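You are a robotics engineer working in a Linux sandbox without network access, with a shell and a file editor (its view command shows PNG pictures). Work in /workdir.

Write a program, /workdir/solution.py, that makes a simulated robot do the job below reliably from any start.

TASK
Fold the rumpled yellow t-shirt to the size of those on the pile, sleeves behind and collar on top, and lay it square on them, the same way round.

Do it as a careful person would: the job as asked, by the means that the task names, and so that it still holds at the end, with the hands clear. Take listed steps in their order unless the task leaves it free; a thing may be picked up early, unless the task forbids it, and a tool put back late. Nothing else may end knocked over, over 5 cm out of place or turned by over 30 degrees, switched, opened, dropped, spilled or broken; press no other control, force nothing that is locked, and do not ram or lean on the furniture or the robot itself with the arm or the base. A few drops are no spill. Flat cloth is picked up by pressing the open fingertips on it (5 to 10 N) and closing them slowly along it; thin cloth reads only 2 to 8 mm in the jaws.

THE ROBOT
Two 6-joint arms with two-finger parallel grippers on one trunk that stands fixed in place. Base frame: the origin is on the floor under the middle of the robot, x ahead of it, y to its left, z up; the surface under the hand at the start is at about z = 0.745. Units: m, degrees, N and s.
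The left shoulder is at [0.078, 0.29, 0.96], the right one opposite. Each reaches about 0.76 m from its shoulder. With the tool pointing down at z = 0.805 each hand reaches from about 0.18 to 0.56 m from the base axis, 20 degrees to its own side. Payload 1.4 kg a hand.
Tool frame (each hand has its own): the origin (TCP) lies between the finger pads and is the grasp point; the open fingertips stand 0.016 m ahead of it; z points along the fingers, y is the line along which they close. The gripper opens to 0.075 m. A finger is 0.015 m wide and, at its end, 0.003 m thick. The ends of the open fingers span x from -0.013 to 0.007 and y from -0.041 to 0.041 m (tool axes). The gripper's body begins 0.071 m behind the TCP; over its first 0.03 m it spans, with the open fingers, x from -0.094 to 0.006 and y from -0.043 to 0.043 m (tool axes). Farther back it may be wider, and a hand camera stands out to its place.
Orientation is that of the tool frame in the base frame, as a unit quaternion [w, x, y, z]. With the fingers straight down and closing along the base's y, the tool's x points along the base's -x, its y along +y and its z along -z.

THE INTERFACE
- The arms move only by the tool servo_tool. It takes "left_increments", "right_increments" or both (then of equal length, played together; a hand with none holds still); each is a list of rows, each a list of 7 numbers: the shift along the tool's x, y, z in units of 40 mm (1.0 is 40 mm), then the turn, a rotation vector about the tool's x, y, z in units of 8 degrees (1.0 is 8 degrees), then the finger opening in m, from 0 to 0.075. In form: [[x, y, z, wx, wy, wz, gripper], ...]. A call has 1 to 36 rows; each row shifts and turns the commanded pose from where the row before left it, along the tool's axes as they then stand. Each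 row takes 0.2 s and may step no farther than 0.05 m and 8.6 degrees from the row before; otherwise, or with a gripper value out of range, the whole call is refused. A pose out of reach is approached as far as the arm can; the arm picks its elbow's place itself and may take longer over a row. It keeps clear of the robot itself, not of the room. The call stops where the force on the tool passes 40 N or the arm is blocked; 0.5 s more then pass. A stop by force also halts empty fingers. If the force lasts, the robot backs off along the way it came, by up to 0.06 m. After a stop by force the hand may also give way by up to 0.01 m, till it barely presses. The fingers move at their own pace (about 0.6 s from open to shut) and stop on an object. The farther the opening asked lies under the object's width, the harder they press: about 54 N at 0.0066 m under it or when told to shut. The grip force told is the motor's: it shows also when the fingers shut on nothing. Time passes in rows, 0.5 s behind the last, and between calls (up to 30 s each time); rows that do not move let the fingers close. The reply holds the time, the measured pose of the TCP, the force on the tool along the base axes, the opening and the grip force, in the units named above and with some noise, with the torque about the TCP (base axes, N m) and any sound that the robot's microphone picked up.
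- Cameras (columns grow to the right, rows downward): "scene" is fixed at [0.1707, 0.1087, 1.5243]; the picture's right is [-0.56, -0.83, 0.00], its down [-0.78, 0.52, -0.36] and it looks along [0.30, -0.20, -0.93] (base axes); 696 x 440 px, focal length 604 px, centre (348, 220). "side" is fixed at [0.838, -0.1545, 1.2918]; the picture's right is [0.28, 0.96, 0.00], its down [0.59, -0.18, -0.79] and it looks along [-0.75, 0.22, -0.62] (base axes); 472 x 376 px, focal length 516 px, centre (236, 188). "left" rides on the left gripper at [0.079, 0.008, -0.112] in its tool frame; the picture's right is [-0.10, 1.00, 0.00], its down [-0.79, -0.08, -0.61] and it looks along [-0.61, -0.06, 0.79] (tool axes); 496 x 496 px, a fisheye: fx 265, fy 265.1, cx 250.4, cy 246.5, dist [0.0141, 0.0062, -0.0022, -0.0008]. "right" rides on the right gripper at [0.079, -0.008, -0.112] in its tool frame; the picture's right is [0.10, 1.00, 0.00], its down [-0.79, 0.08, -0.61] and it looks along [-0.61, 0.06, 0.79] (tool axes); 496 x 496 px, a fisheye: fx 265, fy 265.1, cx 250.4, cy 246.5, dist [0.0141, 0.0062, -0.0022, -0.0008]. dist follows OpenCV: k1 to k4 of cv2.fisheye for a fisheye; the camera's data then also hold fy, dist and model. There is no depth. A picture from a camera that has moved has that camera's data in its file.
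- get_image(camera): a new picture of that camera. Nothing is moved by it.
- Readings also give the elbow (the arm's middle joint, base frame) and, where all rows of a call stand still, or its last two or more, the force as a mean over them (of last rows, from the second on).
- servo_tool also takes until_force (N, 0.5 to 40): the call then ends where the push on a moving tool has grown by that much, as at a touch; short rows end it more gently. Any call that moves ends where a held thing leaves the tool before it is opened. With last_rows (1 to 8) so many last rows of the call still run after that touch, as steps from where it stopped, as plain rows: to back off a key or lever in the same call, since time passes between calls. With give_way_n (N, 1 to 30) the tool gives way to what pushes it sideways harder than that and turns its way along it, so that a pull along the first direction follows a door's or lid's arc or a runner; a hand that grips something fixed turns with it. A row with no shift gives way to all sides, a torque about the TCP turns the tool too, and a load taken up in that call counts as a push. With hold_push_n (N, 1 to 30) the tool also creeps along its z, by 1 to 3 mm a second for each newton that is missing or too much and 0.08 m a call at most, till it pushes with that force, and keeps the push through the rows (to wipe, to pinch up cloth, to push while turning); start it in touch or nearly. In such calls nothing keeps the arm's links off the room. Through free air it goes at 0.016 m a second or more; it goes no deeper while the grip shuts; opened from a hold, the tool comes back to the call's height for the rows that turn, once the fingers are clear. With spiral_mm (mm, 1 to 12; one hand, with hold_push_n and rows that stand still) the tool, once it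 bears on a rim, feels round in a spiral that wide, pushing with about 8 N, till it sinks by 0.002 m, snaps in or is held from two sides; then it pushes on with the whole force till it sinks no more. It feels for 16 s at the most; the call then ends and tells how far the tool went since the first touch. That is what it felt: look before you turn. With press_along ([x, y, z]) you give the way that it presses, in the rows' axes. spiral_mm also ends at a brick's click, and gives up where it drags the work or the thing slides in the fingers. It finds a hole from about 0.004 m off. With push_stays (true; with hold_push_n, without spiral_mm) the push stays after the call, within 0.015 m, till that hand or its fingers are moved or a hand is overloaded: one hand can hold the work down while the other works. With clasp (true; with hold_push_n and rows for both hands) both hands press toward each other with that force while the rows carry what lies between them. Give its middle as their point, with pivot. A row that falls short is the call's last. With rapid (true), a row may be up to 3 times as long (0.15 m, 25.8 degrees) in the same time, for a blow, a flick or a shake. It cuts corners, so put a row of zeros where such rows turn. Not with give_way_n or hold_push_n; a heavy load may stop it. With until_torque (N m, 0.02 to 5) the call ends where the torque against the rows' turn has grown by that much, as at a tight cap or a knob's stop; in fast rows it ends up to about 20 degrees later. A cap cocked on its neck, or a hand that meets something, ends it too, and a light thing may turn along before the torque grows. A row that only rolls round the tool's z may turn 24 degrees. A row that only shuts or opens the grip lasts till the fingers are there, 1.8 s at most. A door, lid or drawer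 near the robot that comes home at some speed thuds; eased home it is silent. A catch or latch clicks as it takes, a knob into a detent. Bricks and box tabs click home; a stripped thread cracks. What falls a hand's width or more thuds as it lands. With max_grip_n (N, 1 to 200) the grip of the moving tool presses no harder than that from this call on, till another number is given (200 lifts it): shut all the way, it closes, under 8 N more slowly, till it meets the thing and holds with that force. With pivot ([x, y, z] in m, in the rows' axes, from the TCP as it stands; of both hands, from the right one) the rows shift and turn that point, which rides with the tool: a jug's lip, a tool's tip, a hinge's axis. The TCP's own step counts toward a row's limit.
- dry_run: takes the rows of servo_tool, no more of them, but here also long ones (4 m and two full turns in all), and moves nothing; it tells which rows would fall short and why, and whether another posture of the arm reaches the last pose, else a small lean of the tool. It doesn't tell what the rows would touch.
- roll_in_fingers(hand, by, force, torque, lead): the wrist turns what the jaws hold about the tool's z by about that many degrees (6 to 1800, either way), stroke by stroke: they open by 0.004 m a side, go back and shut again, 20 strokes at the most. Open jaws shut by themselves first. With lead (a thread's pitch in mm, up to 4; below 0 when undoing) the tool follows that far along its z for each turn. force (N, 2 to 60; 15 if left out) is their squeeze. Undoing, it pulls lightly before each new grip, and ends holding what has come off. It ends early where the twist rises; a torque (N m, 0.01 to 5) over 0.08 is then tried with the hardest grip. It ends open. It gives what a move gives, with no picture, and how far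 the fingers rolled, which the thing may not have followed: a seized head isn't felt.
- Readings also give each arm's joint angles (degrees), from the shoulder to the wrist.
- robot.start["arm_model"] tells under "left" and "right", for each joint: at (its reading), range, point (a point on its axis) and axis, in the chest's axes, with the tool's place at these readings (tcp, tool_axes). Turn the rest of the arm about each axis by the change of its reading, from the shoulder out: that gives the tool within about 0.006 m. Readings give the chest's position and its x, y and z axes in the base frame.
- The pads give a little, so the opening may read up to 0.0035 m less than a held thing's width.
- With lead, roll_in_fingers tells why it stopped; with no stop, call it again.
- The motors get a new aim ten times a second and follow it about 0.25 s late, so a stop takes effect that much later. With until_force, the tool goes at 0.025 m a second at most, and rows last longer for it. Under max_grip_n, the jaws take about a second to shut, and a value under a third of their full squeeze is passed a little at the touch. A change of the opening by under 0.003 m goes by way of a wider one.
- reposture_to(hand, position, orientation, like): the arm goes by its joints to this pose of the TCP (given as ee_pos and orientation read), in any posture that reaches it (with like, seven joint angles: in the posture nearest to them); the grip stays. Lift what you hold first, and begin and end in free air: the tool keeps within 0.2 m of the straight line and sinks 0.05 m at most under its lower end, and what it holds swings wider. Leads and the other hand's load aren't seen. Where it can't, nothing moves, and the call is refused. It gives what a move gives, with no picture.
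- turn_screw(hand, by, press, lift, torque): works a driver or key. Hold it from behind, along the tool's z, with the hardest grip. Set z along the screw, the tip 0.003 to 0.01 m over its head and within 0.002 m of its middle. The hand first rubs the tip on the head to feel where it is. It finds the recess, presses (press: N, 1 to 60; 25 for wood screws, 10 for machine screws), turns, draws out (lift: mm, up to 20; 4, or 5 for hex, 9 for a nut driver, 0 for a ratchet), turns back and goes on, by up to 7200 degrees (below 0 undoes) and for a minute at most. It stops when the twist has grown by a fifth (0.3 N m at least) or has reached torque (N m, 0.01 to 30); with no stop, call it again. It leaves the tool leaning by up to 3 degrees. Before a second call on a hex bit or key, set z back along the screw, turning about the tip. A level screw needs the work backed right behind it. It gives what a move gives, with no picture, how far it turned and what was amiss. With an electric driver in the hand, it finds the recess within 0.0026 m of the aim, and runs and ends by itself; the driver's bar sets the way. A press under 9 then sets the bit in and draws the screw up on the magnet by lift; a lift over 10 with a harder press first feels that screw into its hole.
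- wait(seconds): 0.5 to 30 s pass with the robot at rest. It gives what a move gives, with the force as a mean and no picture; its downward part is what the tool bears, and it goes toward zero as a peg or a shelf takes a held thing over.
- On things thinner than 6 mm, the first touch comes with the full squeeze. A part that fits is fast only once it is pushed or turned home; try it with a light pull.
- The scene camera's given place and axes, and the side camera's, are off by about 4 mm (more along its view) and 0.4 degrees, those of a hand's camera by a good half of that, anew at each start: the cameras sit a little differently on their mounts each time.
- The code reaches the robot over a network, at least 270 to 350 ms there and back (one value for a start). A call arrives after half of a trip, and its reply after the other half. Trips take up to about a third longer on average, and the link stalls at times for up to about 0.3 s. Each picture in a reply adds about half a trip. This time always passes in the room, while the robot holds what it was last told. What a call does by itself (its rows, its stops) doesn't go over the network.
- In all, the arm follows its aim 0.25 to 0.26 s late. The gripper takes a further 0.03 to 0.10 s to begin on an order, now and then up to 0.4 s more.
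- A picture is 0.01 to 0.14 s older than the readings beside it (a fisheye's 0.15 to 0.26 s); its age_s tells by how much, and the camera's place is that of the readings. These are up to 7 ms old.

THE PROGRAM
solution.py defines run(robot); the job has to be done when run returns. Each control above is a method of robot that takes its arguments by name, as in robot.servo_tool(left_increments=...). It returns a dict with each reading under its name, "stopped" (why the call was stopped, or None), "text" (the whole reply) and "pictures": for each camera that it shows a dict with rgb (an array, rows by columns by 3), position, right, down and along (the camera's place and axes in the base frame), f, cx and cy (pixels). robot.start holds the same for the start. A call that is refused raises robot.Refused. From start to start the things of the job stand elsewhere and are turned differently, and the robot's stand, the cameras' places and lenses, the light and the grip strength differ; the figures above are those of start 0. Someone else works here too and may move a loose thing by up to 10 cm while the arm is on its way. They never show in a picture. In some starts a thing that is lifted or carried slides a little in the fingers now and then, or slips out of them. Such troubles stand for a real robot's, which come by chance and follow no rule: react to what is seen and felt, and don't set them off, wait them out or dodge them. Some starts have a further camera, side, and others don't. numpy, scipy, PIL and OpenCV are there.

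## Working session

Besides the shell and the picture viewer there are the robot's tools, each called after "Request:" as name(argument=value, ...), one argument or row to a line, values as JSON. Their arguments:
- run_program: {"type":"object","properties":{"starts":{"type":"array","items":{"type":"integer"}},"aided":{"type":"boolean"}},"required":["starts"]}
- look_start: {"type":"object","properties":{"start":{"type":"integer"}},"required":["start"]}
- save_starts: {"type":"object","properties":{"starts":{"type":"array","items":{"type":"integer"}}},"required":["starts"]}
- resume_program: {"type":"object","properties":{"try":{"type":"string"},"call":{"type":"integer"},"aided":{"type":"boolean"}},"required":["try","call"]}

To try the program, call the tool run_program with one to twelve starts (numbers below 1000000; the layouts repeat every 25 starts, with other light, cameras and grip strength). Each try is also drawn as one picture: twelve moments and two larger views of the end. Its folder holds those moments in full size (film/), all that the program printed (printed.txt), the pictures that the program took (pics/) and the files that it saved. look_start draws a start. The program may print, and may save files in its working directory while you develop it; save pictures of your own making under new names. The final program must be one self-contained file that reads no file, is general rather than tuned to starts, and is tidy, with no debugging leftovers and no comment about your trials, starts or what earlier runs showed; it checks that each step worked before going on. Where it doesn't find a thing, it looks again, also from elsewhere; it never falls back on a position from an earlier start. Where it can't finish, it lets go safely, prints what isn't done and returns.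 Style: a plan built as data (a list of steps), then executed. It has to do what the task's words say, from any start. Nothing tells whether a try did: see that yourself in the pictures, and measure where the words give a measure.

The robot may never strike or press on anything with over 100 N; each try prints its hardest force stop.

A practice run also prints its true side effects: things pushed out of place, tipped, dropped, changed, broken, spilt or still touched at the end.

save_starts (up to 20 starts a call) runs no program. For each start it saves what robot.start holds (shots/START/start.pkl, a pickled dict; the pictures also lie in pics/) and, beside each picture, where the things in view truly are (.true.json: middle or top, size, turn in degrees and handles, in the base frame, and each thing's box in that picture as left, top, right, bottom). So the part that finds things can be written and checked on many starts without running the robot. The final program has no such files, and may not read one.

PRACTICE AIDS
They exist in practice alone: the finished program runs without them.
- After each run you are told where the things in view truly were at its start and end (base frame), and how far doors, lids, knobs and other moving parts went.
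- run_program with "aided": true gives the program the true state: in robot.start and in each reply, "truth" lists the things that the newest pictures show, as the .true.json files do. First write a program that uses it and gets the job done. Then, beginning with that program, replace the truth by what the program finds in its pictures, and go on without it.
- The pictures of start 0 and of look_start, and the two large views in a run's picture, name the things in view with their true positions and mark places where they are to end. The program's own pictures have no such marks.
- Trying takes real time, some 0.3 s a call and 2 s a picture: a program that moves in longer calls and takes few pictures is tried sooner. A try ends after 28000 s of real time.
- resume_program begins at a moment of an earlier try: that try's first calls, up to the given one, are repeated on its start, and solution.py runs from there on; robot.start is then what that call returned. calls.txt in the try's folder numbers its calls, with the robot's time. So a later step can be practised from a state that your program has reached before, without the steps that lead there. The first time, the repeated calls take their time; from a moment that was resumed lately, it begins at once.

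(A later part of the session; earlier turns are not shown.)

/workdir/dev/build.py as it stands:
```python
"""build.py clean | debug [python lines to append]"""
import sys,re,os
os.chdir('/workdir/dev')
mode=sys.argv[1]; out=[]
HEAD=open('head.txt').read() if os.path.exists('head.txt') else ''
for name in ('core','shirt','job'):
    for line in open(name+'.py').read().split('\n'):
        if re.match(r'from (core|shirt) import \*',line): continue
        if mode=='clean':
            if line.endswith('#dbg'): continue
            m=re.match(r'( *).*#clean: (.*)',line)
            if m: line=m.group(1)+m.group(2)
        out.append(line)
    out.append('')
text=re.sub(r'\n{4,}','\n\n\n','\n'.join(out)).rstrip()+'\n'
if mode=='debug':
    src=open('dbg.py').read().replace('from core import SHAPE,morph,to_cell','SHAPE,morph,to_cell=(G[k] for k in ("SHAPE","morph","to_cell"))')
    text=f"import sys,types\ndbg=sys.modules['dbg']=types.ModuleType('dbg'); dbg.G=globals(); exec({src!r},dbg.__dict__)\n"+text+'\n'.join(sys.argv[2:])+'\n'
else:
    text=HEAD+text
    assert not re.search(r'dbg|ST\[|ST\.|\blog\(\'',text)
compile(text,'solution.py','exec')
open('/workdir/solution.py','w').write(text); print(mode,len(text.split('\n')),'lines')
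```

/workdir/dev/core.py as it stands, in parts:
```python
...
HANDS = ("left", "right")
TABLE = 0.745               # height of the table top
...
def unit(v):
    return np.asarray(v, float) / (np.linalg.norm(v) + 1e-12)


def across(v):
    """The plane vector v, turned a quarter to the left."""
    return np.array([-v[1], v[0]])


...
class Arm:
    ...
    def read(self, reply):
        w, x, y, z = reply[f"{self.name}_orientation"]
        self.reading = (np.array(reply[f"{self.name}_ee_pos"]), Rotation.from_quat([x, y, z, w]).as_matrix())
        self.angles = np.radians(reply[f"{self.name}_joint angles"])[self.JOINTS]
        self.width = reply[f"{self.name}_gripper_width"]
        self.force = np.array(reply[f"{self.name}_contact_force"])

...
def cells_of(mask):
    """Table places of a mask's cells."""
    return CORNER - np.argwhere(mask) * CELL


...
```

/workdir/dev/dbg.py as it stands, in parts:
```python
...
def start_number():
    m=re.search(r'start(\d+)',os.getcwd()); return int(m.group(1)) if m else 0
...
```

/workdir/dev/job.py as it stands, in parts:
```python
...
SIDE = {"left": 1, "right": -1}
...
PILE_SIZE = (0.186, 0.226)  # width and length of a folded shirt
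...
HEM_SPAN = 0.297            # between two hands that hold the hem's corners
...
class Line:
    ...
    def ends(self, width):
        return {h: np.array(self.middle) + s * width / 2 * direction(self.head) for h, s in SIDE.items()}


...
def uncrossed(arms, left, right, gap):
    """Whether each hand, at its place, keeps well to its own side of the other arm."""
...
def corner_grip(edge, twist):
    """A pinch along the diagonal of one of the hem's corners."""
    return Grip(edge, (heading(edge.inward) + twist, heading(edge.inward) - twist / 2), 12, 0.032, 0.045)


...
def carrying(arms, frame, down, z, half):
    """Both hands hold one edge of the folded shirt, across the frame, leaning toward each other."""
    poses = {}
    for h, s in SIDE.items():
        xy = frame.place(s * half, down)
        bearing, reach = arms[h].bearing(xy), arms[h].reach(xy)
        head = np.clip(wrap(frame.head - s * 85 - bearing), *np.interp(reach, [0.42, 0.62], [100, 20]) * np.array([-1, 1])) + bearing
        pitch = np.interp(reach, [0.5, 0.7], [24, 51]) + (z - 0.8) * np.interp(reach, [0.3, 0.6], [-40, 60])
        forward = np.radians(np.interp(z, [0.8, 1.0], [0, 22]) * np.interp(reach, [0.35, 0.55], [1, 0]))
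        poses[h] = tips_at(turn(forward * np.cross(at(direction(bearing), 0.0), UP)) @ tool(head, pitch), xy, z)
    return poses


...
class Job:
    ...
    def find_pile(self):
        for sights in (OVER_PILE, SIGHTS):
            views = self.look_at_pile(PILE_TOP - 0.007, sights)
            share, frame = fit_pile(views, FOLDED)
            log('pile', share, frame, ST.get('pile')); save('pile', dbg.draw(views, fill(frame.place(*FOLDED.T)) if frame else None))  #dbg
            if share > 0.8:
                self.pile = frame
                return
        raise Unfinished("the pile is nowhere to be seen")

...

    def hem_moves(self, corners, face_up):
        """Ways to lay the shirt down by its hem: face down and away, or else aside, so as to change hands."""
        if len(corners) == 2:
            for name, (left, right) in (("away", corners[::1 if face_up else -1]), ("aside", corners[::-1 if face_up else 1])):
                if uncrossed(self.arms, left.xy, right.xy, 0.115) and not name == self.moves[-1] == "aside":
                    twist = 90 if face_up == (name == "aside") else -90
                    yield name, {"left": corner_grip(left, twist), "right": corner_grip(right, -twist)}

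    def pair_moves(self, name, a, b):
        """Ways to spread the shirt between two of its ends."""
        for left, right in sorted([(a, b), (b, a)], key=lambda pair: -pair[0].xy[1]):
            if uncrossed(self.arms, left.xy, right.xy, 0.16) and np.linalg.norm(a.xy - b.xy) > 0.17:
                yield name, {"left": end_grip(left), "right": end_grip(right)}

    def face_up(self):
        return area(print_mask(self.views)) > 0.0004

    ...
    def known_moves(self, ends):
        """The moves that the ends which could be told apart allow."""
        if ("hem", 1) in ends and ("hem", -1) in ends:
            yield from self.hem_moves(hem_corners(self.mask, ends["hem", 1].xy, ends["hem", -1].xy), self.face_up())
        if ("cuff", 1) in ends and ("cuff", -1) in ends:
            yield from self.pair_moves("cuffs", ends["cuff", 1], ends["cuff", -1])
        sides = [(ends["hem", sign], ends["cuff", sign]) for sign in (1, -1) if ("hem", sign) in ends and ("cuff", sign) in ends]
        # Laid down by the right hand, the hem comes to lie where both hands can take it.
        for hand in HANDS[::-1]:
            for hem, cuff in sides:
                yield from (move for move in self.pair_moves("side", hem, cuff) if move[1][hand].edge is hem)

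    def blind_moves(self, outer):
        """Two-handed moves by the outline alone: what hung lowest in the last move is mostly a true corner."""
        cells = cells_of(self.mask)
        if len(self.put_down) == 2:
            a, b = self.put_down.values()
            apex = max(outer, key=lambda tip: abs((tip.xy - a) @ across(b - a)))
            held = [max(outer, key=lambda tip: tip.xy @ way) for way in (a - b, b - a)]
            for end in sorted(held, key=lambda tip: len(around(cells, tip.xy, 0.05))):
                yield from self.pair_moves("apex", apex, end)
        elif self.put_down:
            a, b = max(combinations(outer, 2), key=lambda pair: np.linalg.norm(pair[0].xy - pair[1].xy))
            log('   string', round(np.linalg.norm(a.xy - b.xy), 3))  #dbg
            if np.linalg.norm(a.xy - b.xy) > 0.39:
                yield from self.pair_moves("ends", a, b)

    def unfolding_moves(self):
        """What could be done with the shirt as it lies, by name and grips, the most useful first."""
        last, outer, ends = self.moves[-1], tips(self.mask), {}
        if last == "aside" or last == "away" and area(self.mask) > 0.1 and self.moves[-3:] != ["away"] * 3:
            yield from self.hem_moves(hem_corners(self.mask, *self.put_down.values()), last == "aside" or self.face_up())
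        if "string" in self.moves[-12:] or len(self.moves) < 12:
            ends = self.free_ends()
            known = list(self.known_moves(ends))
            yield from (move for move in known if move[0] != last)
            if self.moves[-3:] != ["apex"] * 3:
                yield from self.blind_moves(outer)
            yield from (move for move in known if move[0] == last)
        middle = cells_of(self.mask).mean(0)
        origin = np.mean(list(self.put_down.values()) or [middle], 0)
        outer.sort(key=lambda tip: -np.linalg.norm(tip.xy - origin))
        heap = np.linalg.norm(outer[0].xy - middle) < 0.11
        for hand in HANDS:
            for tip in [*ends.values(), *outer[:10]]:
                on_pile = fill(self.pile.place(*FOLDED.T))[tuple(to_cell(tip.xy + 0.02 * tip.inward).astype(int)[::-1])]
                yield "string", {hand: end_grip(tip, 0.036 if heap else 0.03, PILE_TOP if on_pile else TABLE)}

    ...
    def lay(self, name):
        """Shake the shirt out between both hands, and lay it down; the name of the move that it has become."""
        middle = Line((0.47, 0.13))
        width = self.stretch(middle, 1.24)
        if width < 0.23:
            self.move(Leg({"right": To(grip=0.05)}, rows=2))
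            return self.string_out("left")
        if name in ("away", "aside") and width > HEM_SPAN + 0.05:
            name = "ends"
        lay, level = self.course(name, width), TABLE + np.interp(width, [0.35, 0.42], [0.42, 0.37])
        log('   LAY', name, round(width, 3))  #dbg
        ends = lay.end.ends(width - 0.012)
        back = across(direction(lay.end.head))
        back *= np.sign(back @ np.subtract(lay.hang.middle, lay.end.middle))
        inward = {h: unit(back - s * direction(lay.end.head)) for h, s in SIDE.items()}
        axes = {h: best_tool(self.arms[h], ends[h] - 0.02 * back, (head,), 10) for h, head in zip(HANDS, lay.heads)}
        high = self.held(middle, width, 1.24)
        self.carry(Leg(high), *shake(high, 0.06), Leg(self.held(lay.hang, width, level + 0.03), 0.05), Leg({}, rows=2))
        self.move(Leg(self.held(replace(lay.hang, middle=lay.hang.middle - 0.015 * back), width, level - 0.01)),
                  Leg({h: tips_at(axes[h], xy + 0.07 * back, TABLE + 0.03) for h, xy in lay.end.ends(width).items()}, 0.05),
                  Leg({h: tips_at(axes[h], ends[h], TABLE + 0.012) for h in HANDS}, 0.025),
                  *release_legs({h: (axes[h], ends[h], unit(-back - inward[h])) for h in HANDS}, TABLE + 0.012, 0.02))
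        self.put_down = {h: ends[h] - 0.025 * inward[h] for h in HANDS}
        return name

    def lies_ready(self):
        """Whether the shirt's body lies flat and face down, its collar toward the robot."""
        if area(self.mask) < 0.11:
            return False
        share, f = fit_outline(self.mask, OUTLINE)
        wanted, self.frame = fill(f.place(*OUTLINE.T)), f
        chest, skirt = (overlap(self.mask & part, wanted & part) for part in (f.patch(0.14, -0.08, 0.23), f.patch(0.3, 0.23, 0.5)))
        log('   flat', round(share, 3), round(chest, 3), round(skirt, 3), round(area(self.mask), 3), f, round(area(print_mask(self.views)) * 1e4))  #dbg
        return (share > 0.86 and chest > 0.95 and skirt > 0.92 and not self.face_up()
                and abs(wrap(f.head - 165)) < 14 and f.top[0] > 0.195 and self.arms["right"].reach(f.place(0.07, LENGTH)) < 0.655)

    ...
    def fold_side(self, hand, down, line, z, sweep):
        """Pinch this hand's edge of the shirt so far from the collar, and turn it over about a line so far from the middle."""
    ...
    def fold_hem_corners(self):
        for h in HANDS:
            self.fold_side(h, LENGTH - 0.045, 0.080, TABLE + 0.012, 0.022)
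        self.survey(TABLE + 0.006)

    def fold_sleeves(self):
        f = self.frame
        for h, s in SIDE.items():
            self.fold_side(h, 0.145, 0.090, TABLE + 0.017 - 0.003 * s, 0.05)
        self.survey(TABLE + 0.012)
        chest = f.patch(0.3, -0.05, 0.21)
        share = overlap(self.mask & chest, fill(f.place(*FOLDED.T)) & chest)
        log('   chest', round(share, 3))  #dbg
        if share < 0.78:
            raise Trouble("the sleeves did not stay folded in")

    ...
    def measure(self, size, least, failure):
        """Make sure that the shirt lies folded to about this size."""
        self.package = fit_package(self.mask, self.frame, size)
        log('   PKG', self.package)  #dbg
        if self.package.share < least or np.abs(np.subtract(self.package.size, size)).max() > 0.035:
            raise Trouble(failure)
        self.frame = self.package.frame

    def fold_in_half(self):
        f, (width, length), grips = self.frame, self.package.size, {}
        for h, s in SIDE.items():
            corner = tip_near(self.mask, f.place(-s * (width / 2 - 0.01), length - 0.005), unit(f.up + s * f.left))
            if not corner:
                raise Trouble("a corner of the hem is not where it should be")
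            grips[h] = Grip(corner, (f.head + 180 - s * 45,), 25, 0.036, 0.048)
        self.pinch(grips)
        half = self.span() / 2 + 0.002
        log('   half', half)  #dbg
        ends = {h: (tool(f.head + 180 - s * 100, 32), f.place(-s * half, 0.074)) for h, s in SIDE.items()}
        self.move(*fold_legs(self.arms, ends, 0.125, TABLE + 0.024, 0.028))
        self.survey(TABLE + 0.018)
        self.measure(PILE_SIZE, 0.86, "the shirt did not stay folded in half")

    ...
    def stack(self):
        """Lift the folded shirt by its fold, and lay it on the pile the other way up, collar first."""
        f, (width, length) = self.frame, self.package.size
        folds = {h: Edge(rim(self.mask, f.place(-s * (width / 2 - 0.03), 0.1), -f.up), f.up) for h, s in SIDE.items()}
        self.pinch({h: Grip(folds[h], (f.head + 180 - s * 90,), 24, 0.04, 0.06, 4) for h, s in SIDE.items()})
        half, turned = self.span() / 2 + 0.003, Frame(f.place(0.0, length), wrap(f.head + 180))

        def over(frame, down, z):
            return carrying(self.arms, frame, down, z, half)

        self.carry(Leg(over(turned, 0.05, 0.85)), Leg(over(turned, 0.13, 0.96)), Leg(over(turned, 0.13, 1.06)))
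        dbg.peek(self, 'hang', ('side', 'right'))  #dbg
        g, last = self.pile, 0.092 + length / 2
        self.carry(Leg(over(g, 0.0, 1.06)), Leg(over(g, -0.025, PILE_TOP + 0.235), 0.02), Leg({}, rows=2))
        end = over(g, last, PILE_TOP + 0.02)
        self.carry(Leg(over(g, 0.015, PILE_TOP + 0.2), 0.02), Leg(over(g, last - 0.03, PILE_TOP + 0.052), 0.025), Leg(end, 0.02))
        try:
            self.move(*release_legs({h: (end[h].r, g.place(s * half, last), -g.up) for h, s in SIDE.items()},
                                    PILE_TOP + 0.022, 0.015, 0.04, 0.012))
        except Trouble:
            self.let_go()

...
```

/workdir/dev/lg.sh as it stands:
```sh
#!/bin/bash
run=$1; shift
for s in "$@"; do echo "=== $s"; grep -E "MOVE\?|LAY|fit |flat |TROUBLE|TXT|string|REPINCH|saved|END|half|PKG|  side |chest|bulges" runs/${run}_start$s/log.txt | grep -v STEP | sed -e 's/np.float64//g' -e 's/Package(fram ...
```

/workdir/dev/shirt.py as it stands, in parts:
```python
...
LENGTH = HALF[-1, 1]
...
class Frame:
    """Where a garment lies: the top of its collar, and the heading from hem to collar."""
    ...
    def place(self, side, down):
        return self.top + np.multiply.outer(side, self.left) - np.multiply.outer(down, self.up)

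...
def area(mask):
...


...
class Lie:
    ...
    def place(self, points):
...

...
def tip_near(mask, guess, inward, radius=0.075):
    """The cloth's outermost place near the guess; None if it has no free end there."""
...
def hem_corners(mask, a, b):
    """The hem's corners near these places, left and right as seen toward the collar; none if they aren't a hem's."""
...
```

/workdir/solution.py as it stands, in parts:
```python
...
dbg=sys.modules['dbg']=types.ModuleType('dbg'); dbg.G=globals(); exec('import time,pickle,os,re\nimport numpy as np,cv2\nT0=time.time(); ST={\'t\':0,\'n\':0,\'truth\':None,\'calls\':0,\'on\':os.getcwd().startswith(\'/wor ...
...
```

View /workdir/pics/v.jpg

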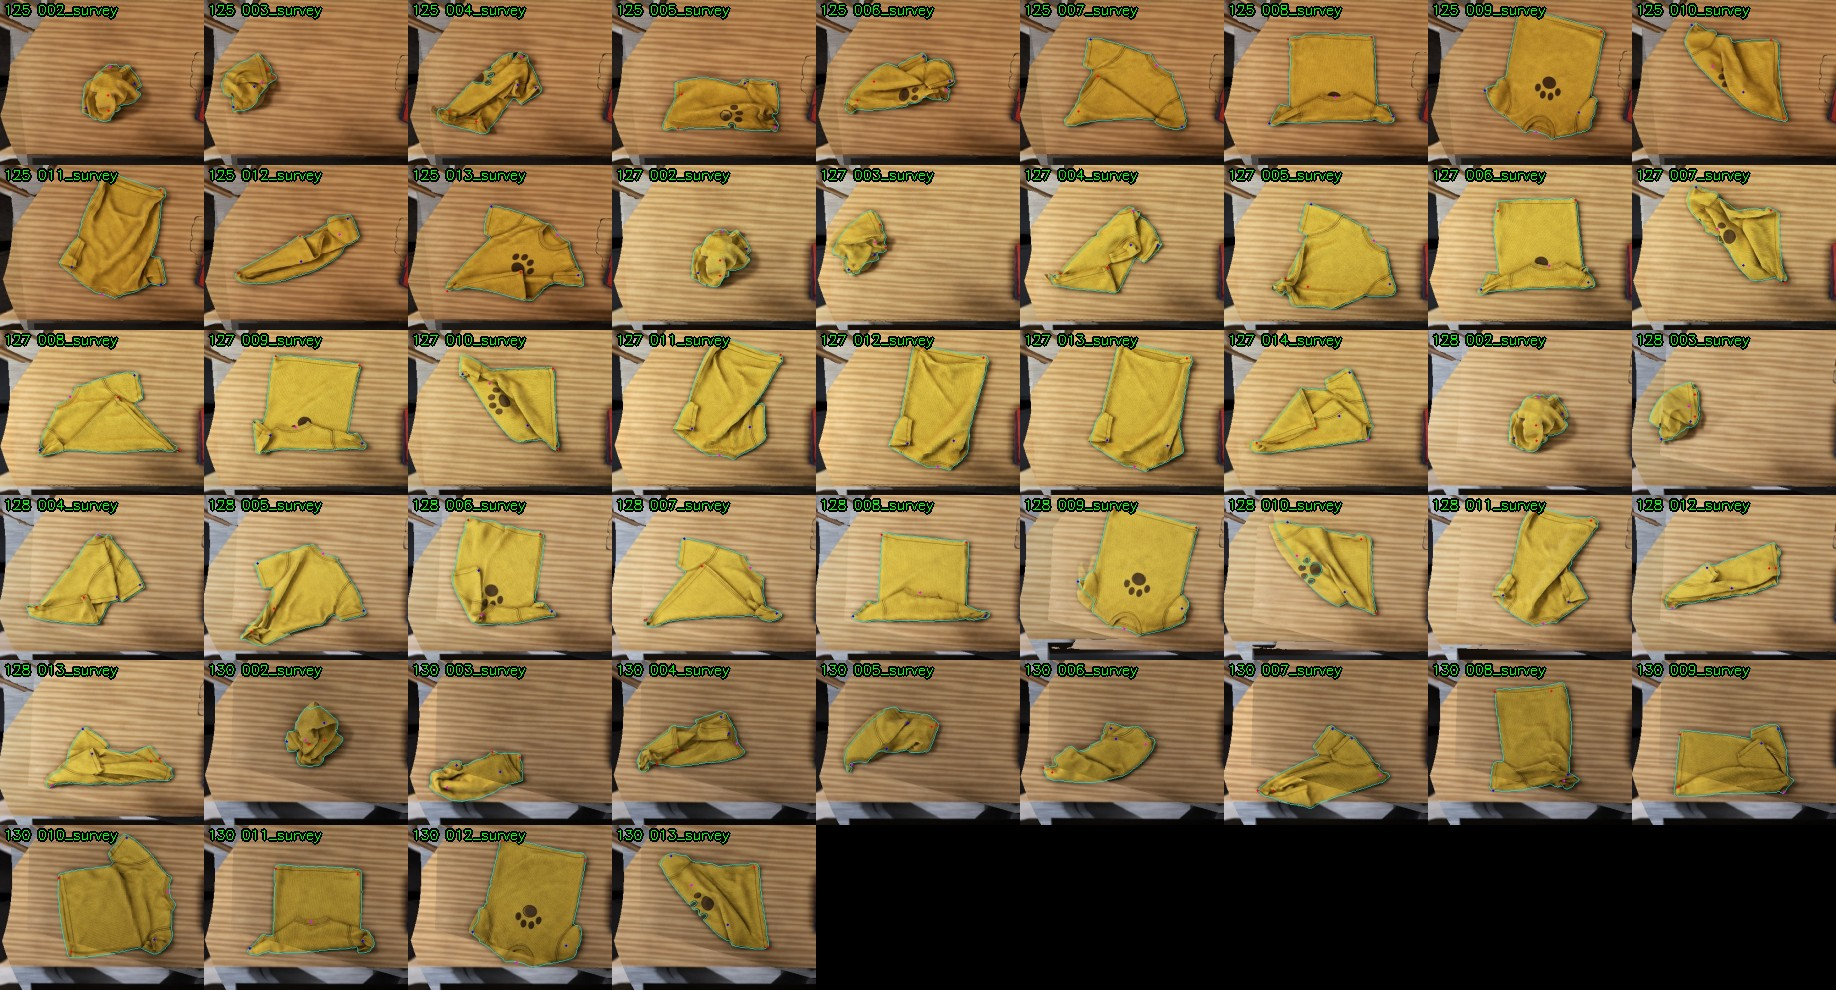

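```bash
cd /workdir; W=60 dev/lg.sh 030 126 129 131 133 134 135 136 | cut -c1-230 | grep -E "===|MOVE"; SEL='*survey' SC=0.55 COLS=9 python3 - <<'E'
import glob,re,cv2,numpy as np
ims=[]
for d in sorted(glob.glob('/workdir/runs/027_*')+glob.glob('/workdir/runs/030_*')):
    L=open(d+'/log.txt').read()
    for m in re.finditer(r'LAY cuffs',L):
        n=int(re.findall(r'saved (\d+) survey',L[:m.start()])[-1])
        row=[]
        for k in (n,n+1,n+2):
            f=glob.glob(f'{d}/d{k:03d}_survey.jpg')
            im=cv2.resize(cv2.imread(f[0])[70:370,40:410],None,fx=0.55,fy=0.55,interpolation=cv2.INTER_AREA) if f else np.zeros((165,204,3),np.uint8)
            cv2.putText(im,f"{d.split('start')[-1]}:{k}",(3,14),0,0.45,(0,255,0),1); row.append(im)
        ims.append(np.hstack(row))
ims+=[np.zeros_like(ims[0])]*(-len(ims)%3)
cv2.imwrite('/workdir/pics/v.jpg',np.vstack([np.hstack(ims[i:i+3]) for i in range(0,len(ims),3)]))
E
```

```text
=== 126
[2] MOVE? string {left: [0.49, 0.134]}
[3] string 0.393 MOVE? ends {left: [0.264, 0.44], right: [0.51, 0.134]} LAY ends 0.371
[4] MOVE? apex {left: [0.282, 0.36], right: [0.508, 0.058]} LAY apex 0.361
[5] flat 0.784 0.852 0.829 0.115 ([0.347, 0.347]), head=(95.9 fit 0.95 0.115 98 -6 0.1 {(hem, -1): [0.551, -0.059], (cu MOVE? side {left: [0.597, 0.257], right: [0.551, -0.059]} LAY side 0.339
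[6] flat 0.905 0.944 0.914 0.134 ([0.515, 0.351]), head=(75.7 fit 0.93 0.134 76 0 1.0 {(hem, 1): [0.272, -0.015], (hem, MOVE? away {left: [0.572, -0.076], right: [0.272, -0.015]} LAY away 0.284
=== 129
[2] MOVE? string {left: [0.292, 0.206]}
[3] string 0.237 MOVE? string {left: [0.516, 0.326]}
[4] string 0.463 MOVE? ends {left: [0.268, 0.434], right: [0.526, 0.05]} LAY ends 0.436
[5] fit 0.92 0.099 179 268 0.07 {(hem, 1): [0.556, -0.013], ( MOVE? away {left: [0.561, 0.291], right: [0.556, -0.013]} LAY away 0.303
=== 131
[2] MOVE? string {left: [0.29, 0.21]}
[3] string 0.302 MOVE? string {left: [0.524, 0.2]}
[4] string 0.428 MOVE? ends {left: [0.312, 0.426], right: [0.434, 0.016]} LAY ends 0.436
[5] MOVE? apex {left: [0.494, 0.19], right: [0.286, -0.036]} LAY apex 0.271
[6] flat 0.807 0.917 0.825 0.117 ([0.646, 0.127]), head=(-7.5 fit 0.9 0.117 2 1 0.13 {(hem, -1): [0.26, 0.022], (cuff, MOVE? side {left: [0.26, 0.022], right: [0.535, -0.043]} LAY side 0.327
[7] flat 0.85 0.959 0.758 0.125 ([ 0.514, -0.066]), head=(-75 fit 0.94 0.125 -77 77 0.17 {(hem, -1): [0.268, 0.29], (cu MOVE? cuffs {left: [0.717, 0.115], right: [0.267, 0.014]} LAY cuffs 0.452
[8] fit 0.96 0.106 179 272 0.07 {(hem, 1): [0.565, -0.001], ( MOVE? away {left: [0.567, 0.309], right: [0.565, -0.001]} LAY away 0.304
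=== 133
[2] MOVE? string {left: [0.476, 0.082]}
[3] string 0.439 MOVE? ends {left: [0.304, 0.418], right: [0.41, -0.008]} LAY ends 0.455
[4] fit 0.9 0.096 44 45 0.06 {(hem, -1): [0.283, -0.093], (cu MOVE? side {left: [0.581, 0.044], right: [0.283, -0.093]} LAY side 0.333
[5] flat 0.928 0.984 0.891 0.139 ([0.514, 0.353]), head=(71.0 fit 0.96 0.139 71 0 1.0 {(hem, 1): [0.265, -0.014], (hem, MOVE? away {left: [0.265, -0.015], right: [0.521, -0.088]} LAY away 0.272
[6] flat 0.799 0.956 0.862 0.117 ([0.239, 0.144]), head=(166. MOVE? away {left: [0.683, 0.186], right: [0.628, -0.076]} LAY away 0.261
[7] flat 0.863 0.983 0.877 0.127 ([0.220, 0.138]), head=(171. MOVE? away {left: [0.664, 0.196], right: [0.616, -0.077]} LAY away 0.27
=== 134
[2] MOVE? string {left: [0.47, 0.084]}
[3] string 0.344 MOVE? string {left: [0.45, 0.134]}
[4] string 0.487 MOVE? ends {left: [0.274, 0.436], right: [0.45, -0.018]} LAY ends 0.5
[5] fit 0.95 0.096 40 49 0.06 {(hem, -1): [0.265, -0.131], (c MOVE? cuffs {left: [0.294, 0.39], right: [0.569, -0.001]} TXT [stopped in row 16 (left hand): the force on the tool REPINCH [left, right] LAY cuffs 0.455
[6] flat 0.762 0.611 0.952 0.113 ([0.158 , 0.147]), head=(176 fit 0.94 0.113 177 272 0.1 {(hem, 1): [0.578, -0.038], (h MOVE? away {left: [0.584, 0.268], right: [0.578, -0.038]} LAY away 0.308
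=== 135
[2] MOVE? string {left: [0.412, 0.042]}
[3] string 0.453 MOVE? ends {left: [0.296, 0.426], right: [0.602, 0.092]} LAY ends 0.432
[4] fit 0.88 0.093 40 40 0.06 {(hem, -1): [0.241, -0.097], (c MOVE? side {left: [0.541, 0.012], right: [0.241, -0.097]} LAY side 0.342
[5] flat 0.864 0.933 0.807 0.127 ([0.527, 0.355 ]), head=(69. fit 0.89 0.127 70 0 1.0 {(hem, 1): [0.269, 0.009], (hem, MOVE? away {left: [0.27, 0.007], right: [0.493, -0.068]} LAY away 0.242
[6] flat 0.785 0.922 0.826 0.115 ([0.237, 0.151]), head=(163. MOVE? away {left: [0.687, 0.18], right: [0.632, -0.056]} LAY away 0.288
[7] flat 0.858 0.976 0.928 0.126 ([0.225, 0.111]), head=(171. MOVE? away {left: [0.671, 0.195], right: [0.597, -0.097]} LAY away 0.302
=== 136
[2] MOVE? string {left: [0.292, 0.22]}
[3] string 0.384 MOVE? string {left: [0.51, 0.1]}
[4] string 0.46 MOVE? ends {left: [0.31, 0.442], right: [0.382, -0.012]} TXT [stopped in row 12 (left hand): the held thing left t REPINCH [left, right] LAY ends 0.469
[5] flat 0.762 0.621 0.967 0.111 ([0.171, 0.142]), head=(-177 fit 0.95 0.111 -177 269 0.1 {(hem, 1): [0.597, 0.014], (h MOVE? away {left: [0.58, 0.312], right: [0.597, 0.014]} LAY away 0.3
```

View /workdir/pics/v.jpg

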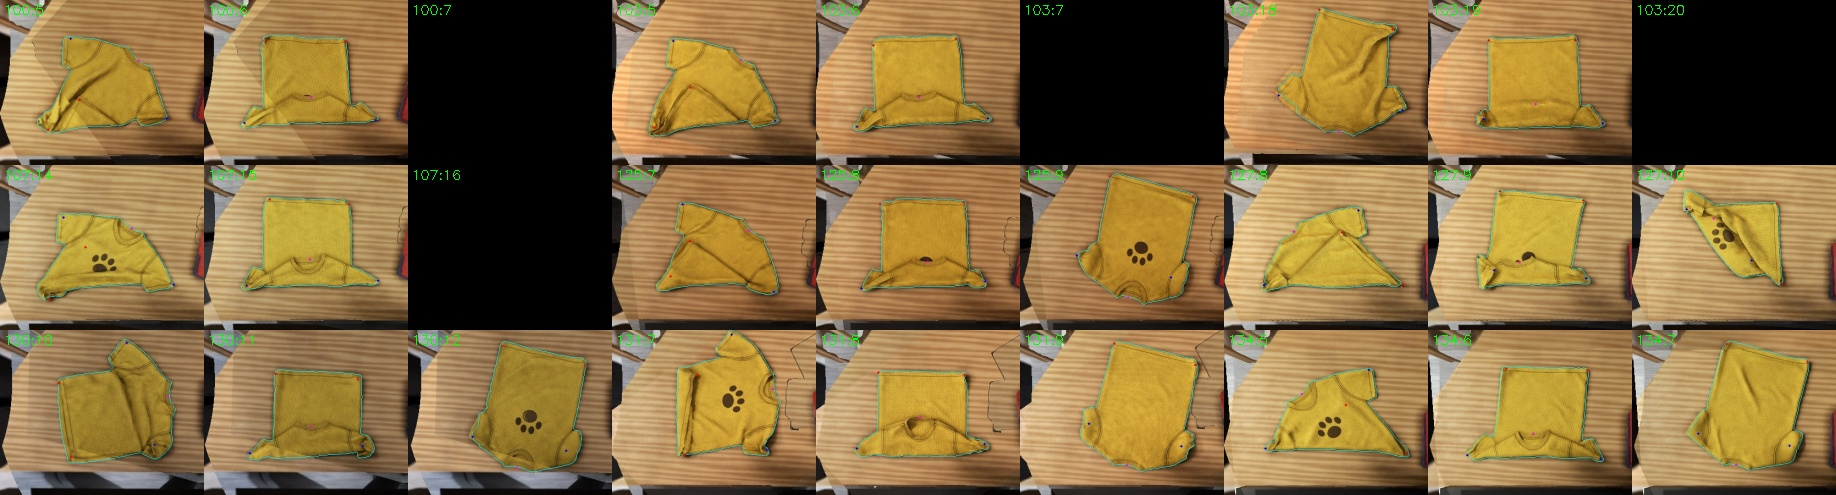

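```bash
cd /workdir/dev; cp job.py job_v5.py; python3 - <<'E'
s=open('job.py').read()
def rep(a,b):
    global s
    assert s.count(a)==1,(s.count(a),a); s=s.replace(a,b)
rep("if share > 0.8:\n                self.pile","if share > 0.6:\n                self.pile")
a=s.index("    def hem_moves("); b=s.index("    def pair_moves(")
s=s[:a]+'''    def hem_moves(self, a, b):
        """The way to lay the shirt down by the hem's corners near these places, face down and away from the robot."""
        corners = hem_corners(self.mask, a, b)
        if corners:
            (left, right), twist = (corners, -90) if self.face_up() else (corners[::-1], 90)
            if uncrossed(self.arms, left.xy, right.xy, 0.115):
                yield "away", {"left": corner_grip(left, twist), "right": corner_grip(right, -twist)}

    def cuff_moves(self, a, b):
        """Ways to spread the shirt by its cuffs, or, if it would land face up, to lay them aside so as to change hands."""
        for name, grips in self.pair_moves("cuffs", a, b):
            left, right = (grips[h].edge.xy for h in HANDS)
            body_beyond = (cells_of(self.mask).mean(0) - left) @ across(right - left) > 0
            yield "aside" if self.face_up() == body_beyond else name, grips

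'''+s[b:]
rep('''            yield from self.hem_moves(hem_corners(self.mask, ends["hem", 1].xy, ends["hem", -1].xy), self.face_up())
''','''            yield from self.hem_moves(ends["hem", 1].xy, ends["hem", -1].xy)
''')
rep('''self.pair_moves("cuffs", ends["cuff", 1], ends["cuff", -1])''','''self.cuff_moves(ends["cuff", 1], ends["cuff", -1])''')
rep('''    def blind_moves(self, outer):''','''    def next_moves(self, last):
        """The move that follows from where the last one has left the cuffs."""
        cells = cells_of(self.mask)
        if last == "aside":
            far, near = (tip_near(self.mask, xy, unit(cells.mean(0) - xy)) for xy in self.put_down.values())
            if far and near and uncrossed(self.arms, near.xy, far.xy, 0.105):
                yield "cuffs", {"left": corner_grip(near, -90), "right": corner_grip(far, -90)}
        elif last == "away" and area(self.mask) > 0.085:
            along = unit(self.put_down["left"] - self.put_down["right"])
            chest = cells[(cells - self.put_down["left"]) @ across(along) > 0.19]
            if len(chest) > 2000:
                ways = [unit(s * along + 0.3 * across(along)) for s in SIDE.values()]
                cuffs = [tip_near(self.mask, chest[np.argmax(chest @ way)], -way) for way in ways]
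                yield from self.cuff_moves(*cuffs) if all(cuffs) else []

    def blind_moves(self, outer):''')
rep('''        if last == "aside" or last == "away" and area(self.mask) > 0.1 and self.moves[-3:] != ["away"] * 3:
            yield from self.hem_moves(hem_corners(self.mask, *self.put_down.values()), last == "aside" or self.face_up())
        if "string" in self.moves[-12:] or len(self.moves) < 12:
''','''        if "string" in self.moves[-12:] or len(self.moves) < 12:
            yield from self.next_moves(last)
''')
rep('''        if name in ("away", "aside") and width > HEM_SPAN + 0.05:
            name = "ends"
''','''        if name == "away" and width > HEM_SPAN + 0.05:
            name = "ends"
        if name == "aside":
            width = min(width, HEM_SPAN + 0.01)
''')
rep("f.top[0] > 0.195","f.top[0] > 0.205")
rep("self.fold_side(h, LENGTH - 0.045, 0.080, TABLE + 0.012, 0.022)","self.fold_side(h, LENGTH - 0.045, 0.087, TABLE + 0.012, 0.018)")
rep('''        for h, s in SIDE.items():
            self.fold_side(h, 0.145, 0.090, TABLE + 0.017 - 0.003 * s, 0.05)
''','''        for h, line, height in (("left", 0.094, 0.014), ("right", 0.086, 0.02)):
            if dbg.start_number() % 2: h = HANDS[h == "left"]  #dbg
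            self.fold_side(h, 0.145, line, TABLE + height, 0.05)
''')
rep("if share < 0.78:","if share < 0.7:")
rep("f.place(-s * half, 0.074)","f.place(-s * half, 0.046)")
rep('self.measure(PILE_SIZE, 0.86,','self.measure((PILE_SIZE[0], LENGTH / 2), 0.86,')
rep("g, last = self.pile, 0.092 + length / 2","g, last = Frame(self.pile.place(0.006, 0.0), self.pile.head), 0.092 + length / 2")
open('job.py','w').write(s)
E
cat t18.py; grep -n "def let_go" -A14 job.py
```

```text
"""first feasible move at saved states"""
import sys,glob,re
from fake import *
import dbg
from job import *
dbg.ST['verbose']=False
for d in sys.argv[1:]:
    for fn in sorted(glob.glob(f'/workdir/runs/{d}/j*.pkl')):
        k=int(fn[-7:-4]); j=dbg.revive(Job,None,d,k)
        if j.moves[-1]=='folded': break
        if j.lies_ready(): print(d,k,'READY'); continue
        for name,grips in j.unfolding_moves():
            ax={h:next(tool_choices(j.arms[h],g.edge.xy+g.depth/2*g.edge.inward,g.heads,g.lean),None) for h,g in grips.items()}
            if all(r is not None for r in ax.values()):
                print(d,k,j.moves[-1],'->',name,{h[0]:(g.edge.xy.round(2).tolist(),round(heading(g.edge.inward)),round(heading(ax[h][:,1])-90)) for h,g in grips.items()}); break
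296:    def let_go(self):
297-        """Put down whatever the hands hold, and bring them into free air: together, or else one by one."""
298-        for hands in (HANDS, HANDS[:1], HANDS[1:], HANDS[:1], HANDS):
299-            try:
300-                low = [h for h in hands if fingertips(self.arms[h])[2] < PILE_TOP + 0.06]
301-                if low:
302-                    self.rise(low)
303-                self.body.settle()
304-                if any(self.holds(h) for h in hands):
305-                    places = Line((0.40, 0.15)).ends(0.26)
306-                    self.move(Leg({h: hanging(self.arms[h], places[h], 1.2) for h in hands}, 0.07),
307-                              Leg({h: tips_at(tool(0, 15), places[h], TABLE + 0.05) for h in hands}, 0.06),
308-                              Leg({h: To(grip=0.05) for h in hands}))
309-                self.move(Leg({h: LOOK[h] for h in hands}, 0.07))
310-                if hands == HANDS:
```

```bash
cd /workdir/dev; time python3 t18.py 030_start125 030_start127 030_start128 030_start130 030_start131 030_start133 030_start134 030_start135 2>&1 | grep -v "> string"; python3 ft.py 2>&1 | tail -5
```

```text
030_start125 40 string -> ends {'l': ([0.29, 0.43], -71, -70), 'r': ([0.52, 0.11], 141, -5)}
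030_start125 50 ends -> apex {'l': ([0.27, 0.35], -78, -78), 'r': ([0.44, 0.23], -175, 24)}
030_start125 62 string -> ends {'l': ([0.32, 0.43], -54, -52), 'r': ([0.47, 0.05], 116, -250)}
030_start125 74 ends -> aside {'l': ([0.58, 0.3], -116, 62), 'r': ([0.27, -0.06], 78, 78)}
030_start125 84 cuffs -> away {'l': ([0.58, 0.3], -134, -45), 'r': ([0.59, -0.0], 136, 47)}
030_start125 95 away -> aside {'l': ([0.39, 0.33], -87, -86), 'r': ([0.26, -0.05], 59, 60)}
030_start125 106 aside -> cuffs {'l': ([0.28, -0.02], 35, -57), 'r': ([0.57, 0.01], 131, 41)}
030_start125 116 away -> cuffs {'l': ([0.37, 0.32], -87, -87), 'r': ([0.29, -0.06], 59, 58)}
030_start125 128 string -> ends {'l': ([0.31, 0.42], -71, -69), 'r': ([0.49, -0.02], 100, -261)}
030_start125 139 ends -> apex {'l': ([0.57, 0.23], -154, 24), 'r': ([0.28, -0.09], 43, 43)}
030_start127 40 string -> ends {'l': ([0.29, 0.41], -55, -53), 'r': ([0.49, 0.05], 123, -23)}
030_start127 51 ends -> apex {'l': ([0.58, 0.24], -153, 28), 'r': ([0.28, -0.08], 91, -270)}
030_start127 61 apex -> aside {'l': ([0.26, 0.36], -96, 84), 'r': ([0.29, -0.06], 79, 80)}
030_start127 72 aside -> cuffs {'l': ([0.3, -0.02], 35, -54), 'r': ([0.55, 0.01], 128, 38)}
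030_start127 83 apex -> aside {'l': ([0.32, 0.39], -106, 76), 'r': ([0.56, 0.04], 117, 84)}
030_start127 93 cuffs -> aside {'l': ([0.39, 0.36], -112, 68), 'r': ([0.29, -0.05], 60, 60)}
030_start127 104 aside -> cuffs {'l': ([0.29, 0.0], 35, -54), 'r': ([0.58, 0.02], 131, 41)}
030_start127 114 away -> cuffs {'l': ([0.36, 0.31], -87, -89), 'r': ([0.32, -0.01], 59, 60)}
030_start127 125 away -> cuffs {'l': ([0.31, 0.27], -87, -85), 'r': ([0.27, -0.0], 59, 59)}
030_start127 136 away -> cuffs {'l': ([0.32, 0.28], -87, -87), 'r': ([0.28, -0.05], 59, 61)}
030_start127 148 string -> ends {'l': ([0.28, 0.43], -41, -41), 'r': ([0.58, 0.1], 173, 6)}
030_start128 40 string -> ends {'l': ([0.31, 0.44], -117, 63), 'r': ([0.38, 0.02], 64, 62)}
030_start128 50 ends -> apex {'l': ([0.21, 0.41], -81, -81), 'r': ([0.54, 0.15], 170, 16)}
030_start128 63 apex -> apex {'l': ([0.64, 0.32], -152, 29), 'r': ([0.28, 0.01], 63, 63)}
030_start128 74 apex -> apex {'l': ([0.56, 0.27], -156, 24), 'r': ([0.28, -0.07], 78, 80)}
030_start128 85 apex -> away {'l': ([0.58, 0.29], -141, -50), 'r': ([0.55, -0.01], 129, 40)}
030_start128 96 away -> aside {'l': ([0.4, 0.33], -87, -86), 'r': ([0.26, -0.06], 59, 58)}
030_start128 107 aside -> cuffs {'l': ([0.29, -0.01], 34, -55), 'r': ([0.56, 0.01], 129, 41)}
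030_start128 117 away -> cuffs {'l': ([0.37, 0.29], -87, -88), 'r': ([0.34, -0.03], 59, 60)}
030_start128 131 string -> ends {'l': ([0.33, 0.42], -64, -63), 'r': ([0.51, 0.0], 98, -265)}
030_start128 142 ends -> apex {'l': ([0.28, 0.37], -83, -82), 'r': ([0.47, 0.23], -171, 33)}
030_start130 58 string -> ends {'l': ([0.33, 0.45], -121, 60), 'r': ([0.42, 0.05], 97, -262)}
030_start130 69 ends -> apex {'l': ([0.48, 0.15], -174, 8), 'r': ([0.31, -0.06], 100, -261)}
030_start130 80 apex -> apex {'l': ([0.64, 0.05], 154, -27), 'r': ([0.28, -0.01], 87, 86)}
030_start130 91 apex -> side {'l': ([0.46, 0.36], -144, 36), 'r': ([0.48, 0.04], -174, 8)}
030_start130 101 side -> aside {'l': ([0.68, 0.09], -151, 9), 'r': ([0.25, -0.02], -1, 37)}
030_start130 112 cuffs -> away {'l': ([0.57, 0.28], -138, -48), 'r': ([0.55, -0.03], 132, 42)}
030_start130 123 away -> aside {'l': ([0.34, 0.31], -87, -86), 'r': ([0.25, -0.07], 59, 60)}
030_start130 134 aside -> cuffs {'l': ([0.27, -0.02], 36, -54), 'r': ([0.58, 0.01], 134, 45)}
030_start131 40 string -> ends {'l': ([0.31, 0.43], -100, 80), 'r': ([0.43, 0.02], 94, -266)}
030_start131 51 ends -> apex {'l': ([0.49, 0.19], -176, 5), 'r': ([0.29, -0.04], 59, 58)}
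030_start131 61 apex -> side {'l': ([0.26, 0.02], 48, 48), 'r': ([0.54, -0.04], 74, 74)}
030_start131 72 side -> cuffs {'l': ([0.72, 0.11], -150, -13), 'r': ([0.27, 0.01], -4, 23)}
030_start131 82 cuffs -> away {'l': ([0.57, 0.31], -135, -44), 'r': ([0.57, -0.0], 135, 44)}
030_start131 93 READY
030_start133 31 string -> ends {'l': ([0.3, 0.42], -48, -49), 'r': ([0.41, -0.01], 83, 81)}
030_start133 42 ends -> side {'l': ([0.58, 0.04], 118, -61), 'r': ([0.28, -0.09], 80, 81)}
030_start133 52 side -> away {'l': ([0.26, -0.01], 29, -62), 'r': ([0.52, -0.09], 119, 75)}
030_start133 63 away -> cuffs {'l': ([0.34, 0.28], -87, -86), 'r': ([0.36, -0.06], 59, 59)}
030_start133 74 away -> cuffs {'l': ([0.33, 0.31], -87, -85), 'r': ([0.26, -0.05], 59, 59)}
030_start133 85 READY
030_start134 40 string -> ends {'l': ([0.27, 0.44], -87, -83), 'r': ([0.45, -0.02], 110, -70)}
030_start134 51 ends -> cuffs {'l': ([0.29, 0.39], -99, 82), 'r': ([0.57, -0.0], 114, -20)}
030_start134 67 cuffs -> away {'l': ([0.58, 0.27], -136, -45), 'r': ([0.58, -0.04], 134, 44)}
030_start134 78 READY
030_start135 31 string -> ends {'l': ([0.3, 0.43], -64, -63), 'r': ([0.6, 0.09], 159, 17)}
030_start135 41 ends -> side {'l': ([0.54, 0.01], 114, -66), 'r': ([0.24, -0.1], 84, 82)}
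030_start135 52 side -> away {'l': ([0.27, 0.01], 26, -64), 'r': ([0.49, -0.07], 116, 70)}
030_start135 63 away -> cuffs {'l': ([0.35, 0.3], -87, -87), 'r': ([0.34, -0.05], 59, 58)}
030_start135 75 away -> cuffs {'l': ([0.33, 0.27], -87, -85), 'r': ([0.25, -0.1], 59, 59)}
030_start135 86 READY
8 (0.33, -0.29, 17) ok 78.4 ''
9 (0.43, -0.27, -16) ok 78.6 ''
  fast joint left [  0.  20. -33.   7.  -2.   6.]
10 (0.45, -0.31, -20) ok 78.6 ''
11 (0.32, -0.25, 20) ok 78.4 ''
real	0m27.938s
user	0m27.044s
sys	0m1.012s
```

```bash
cd /workdir; python3 dev/build.py debug "TIME_LIMIT=420"
```

```text
debug 1455 lines
```

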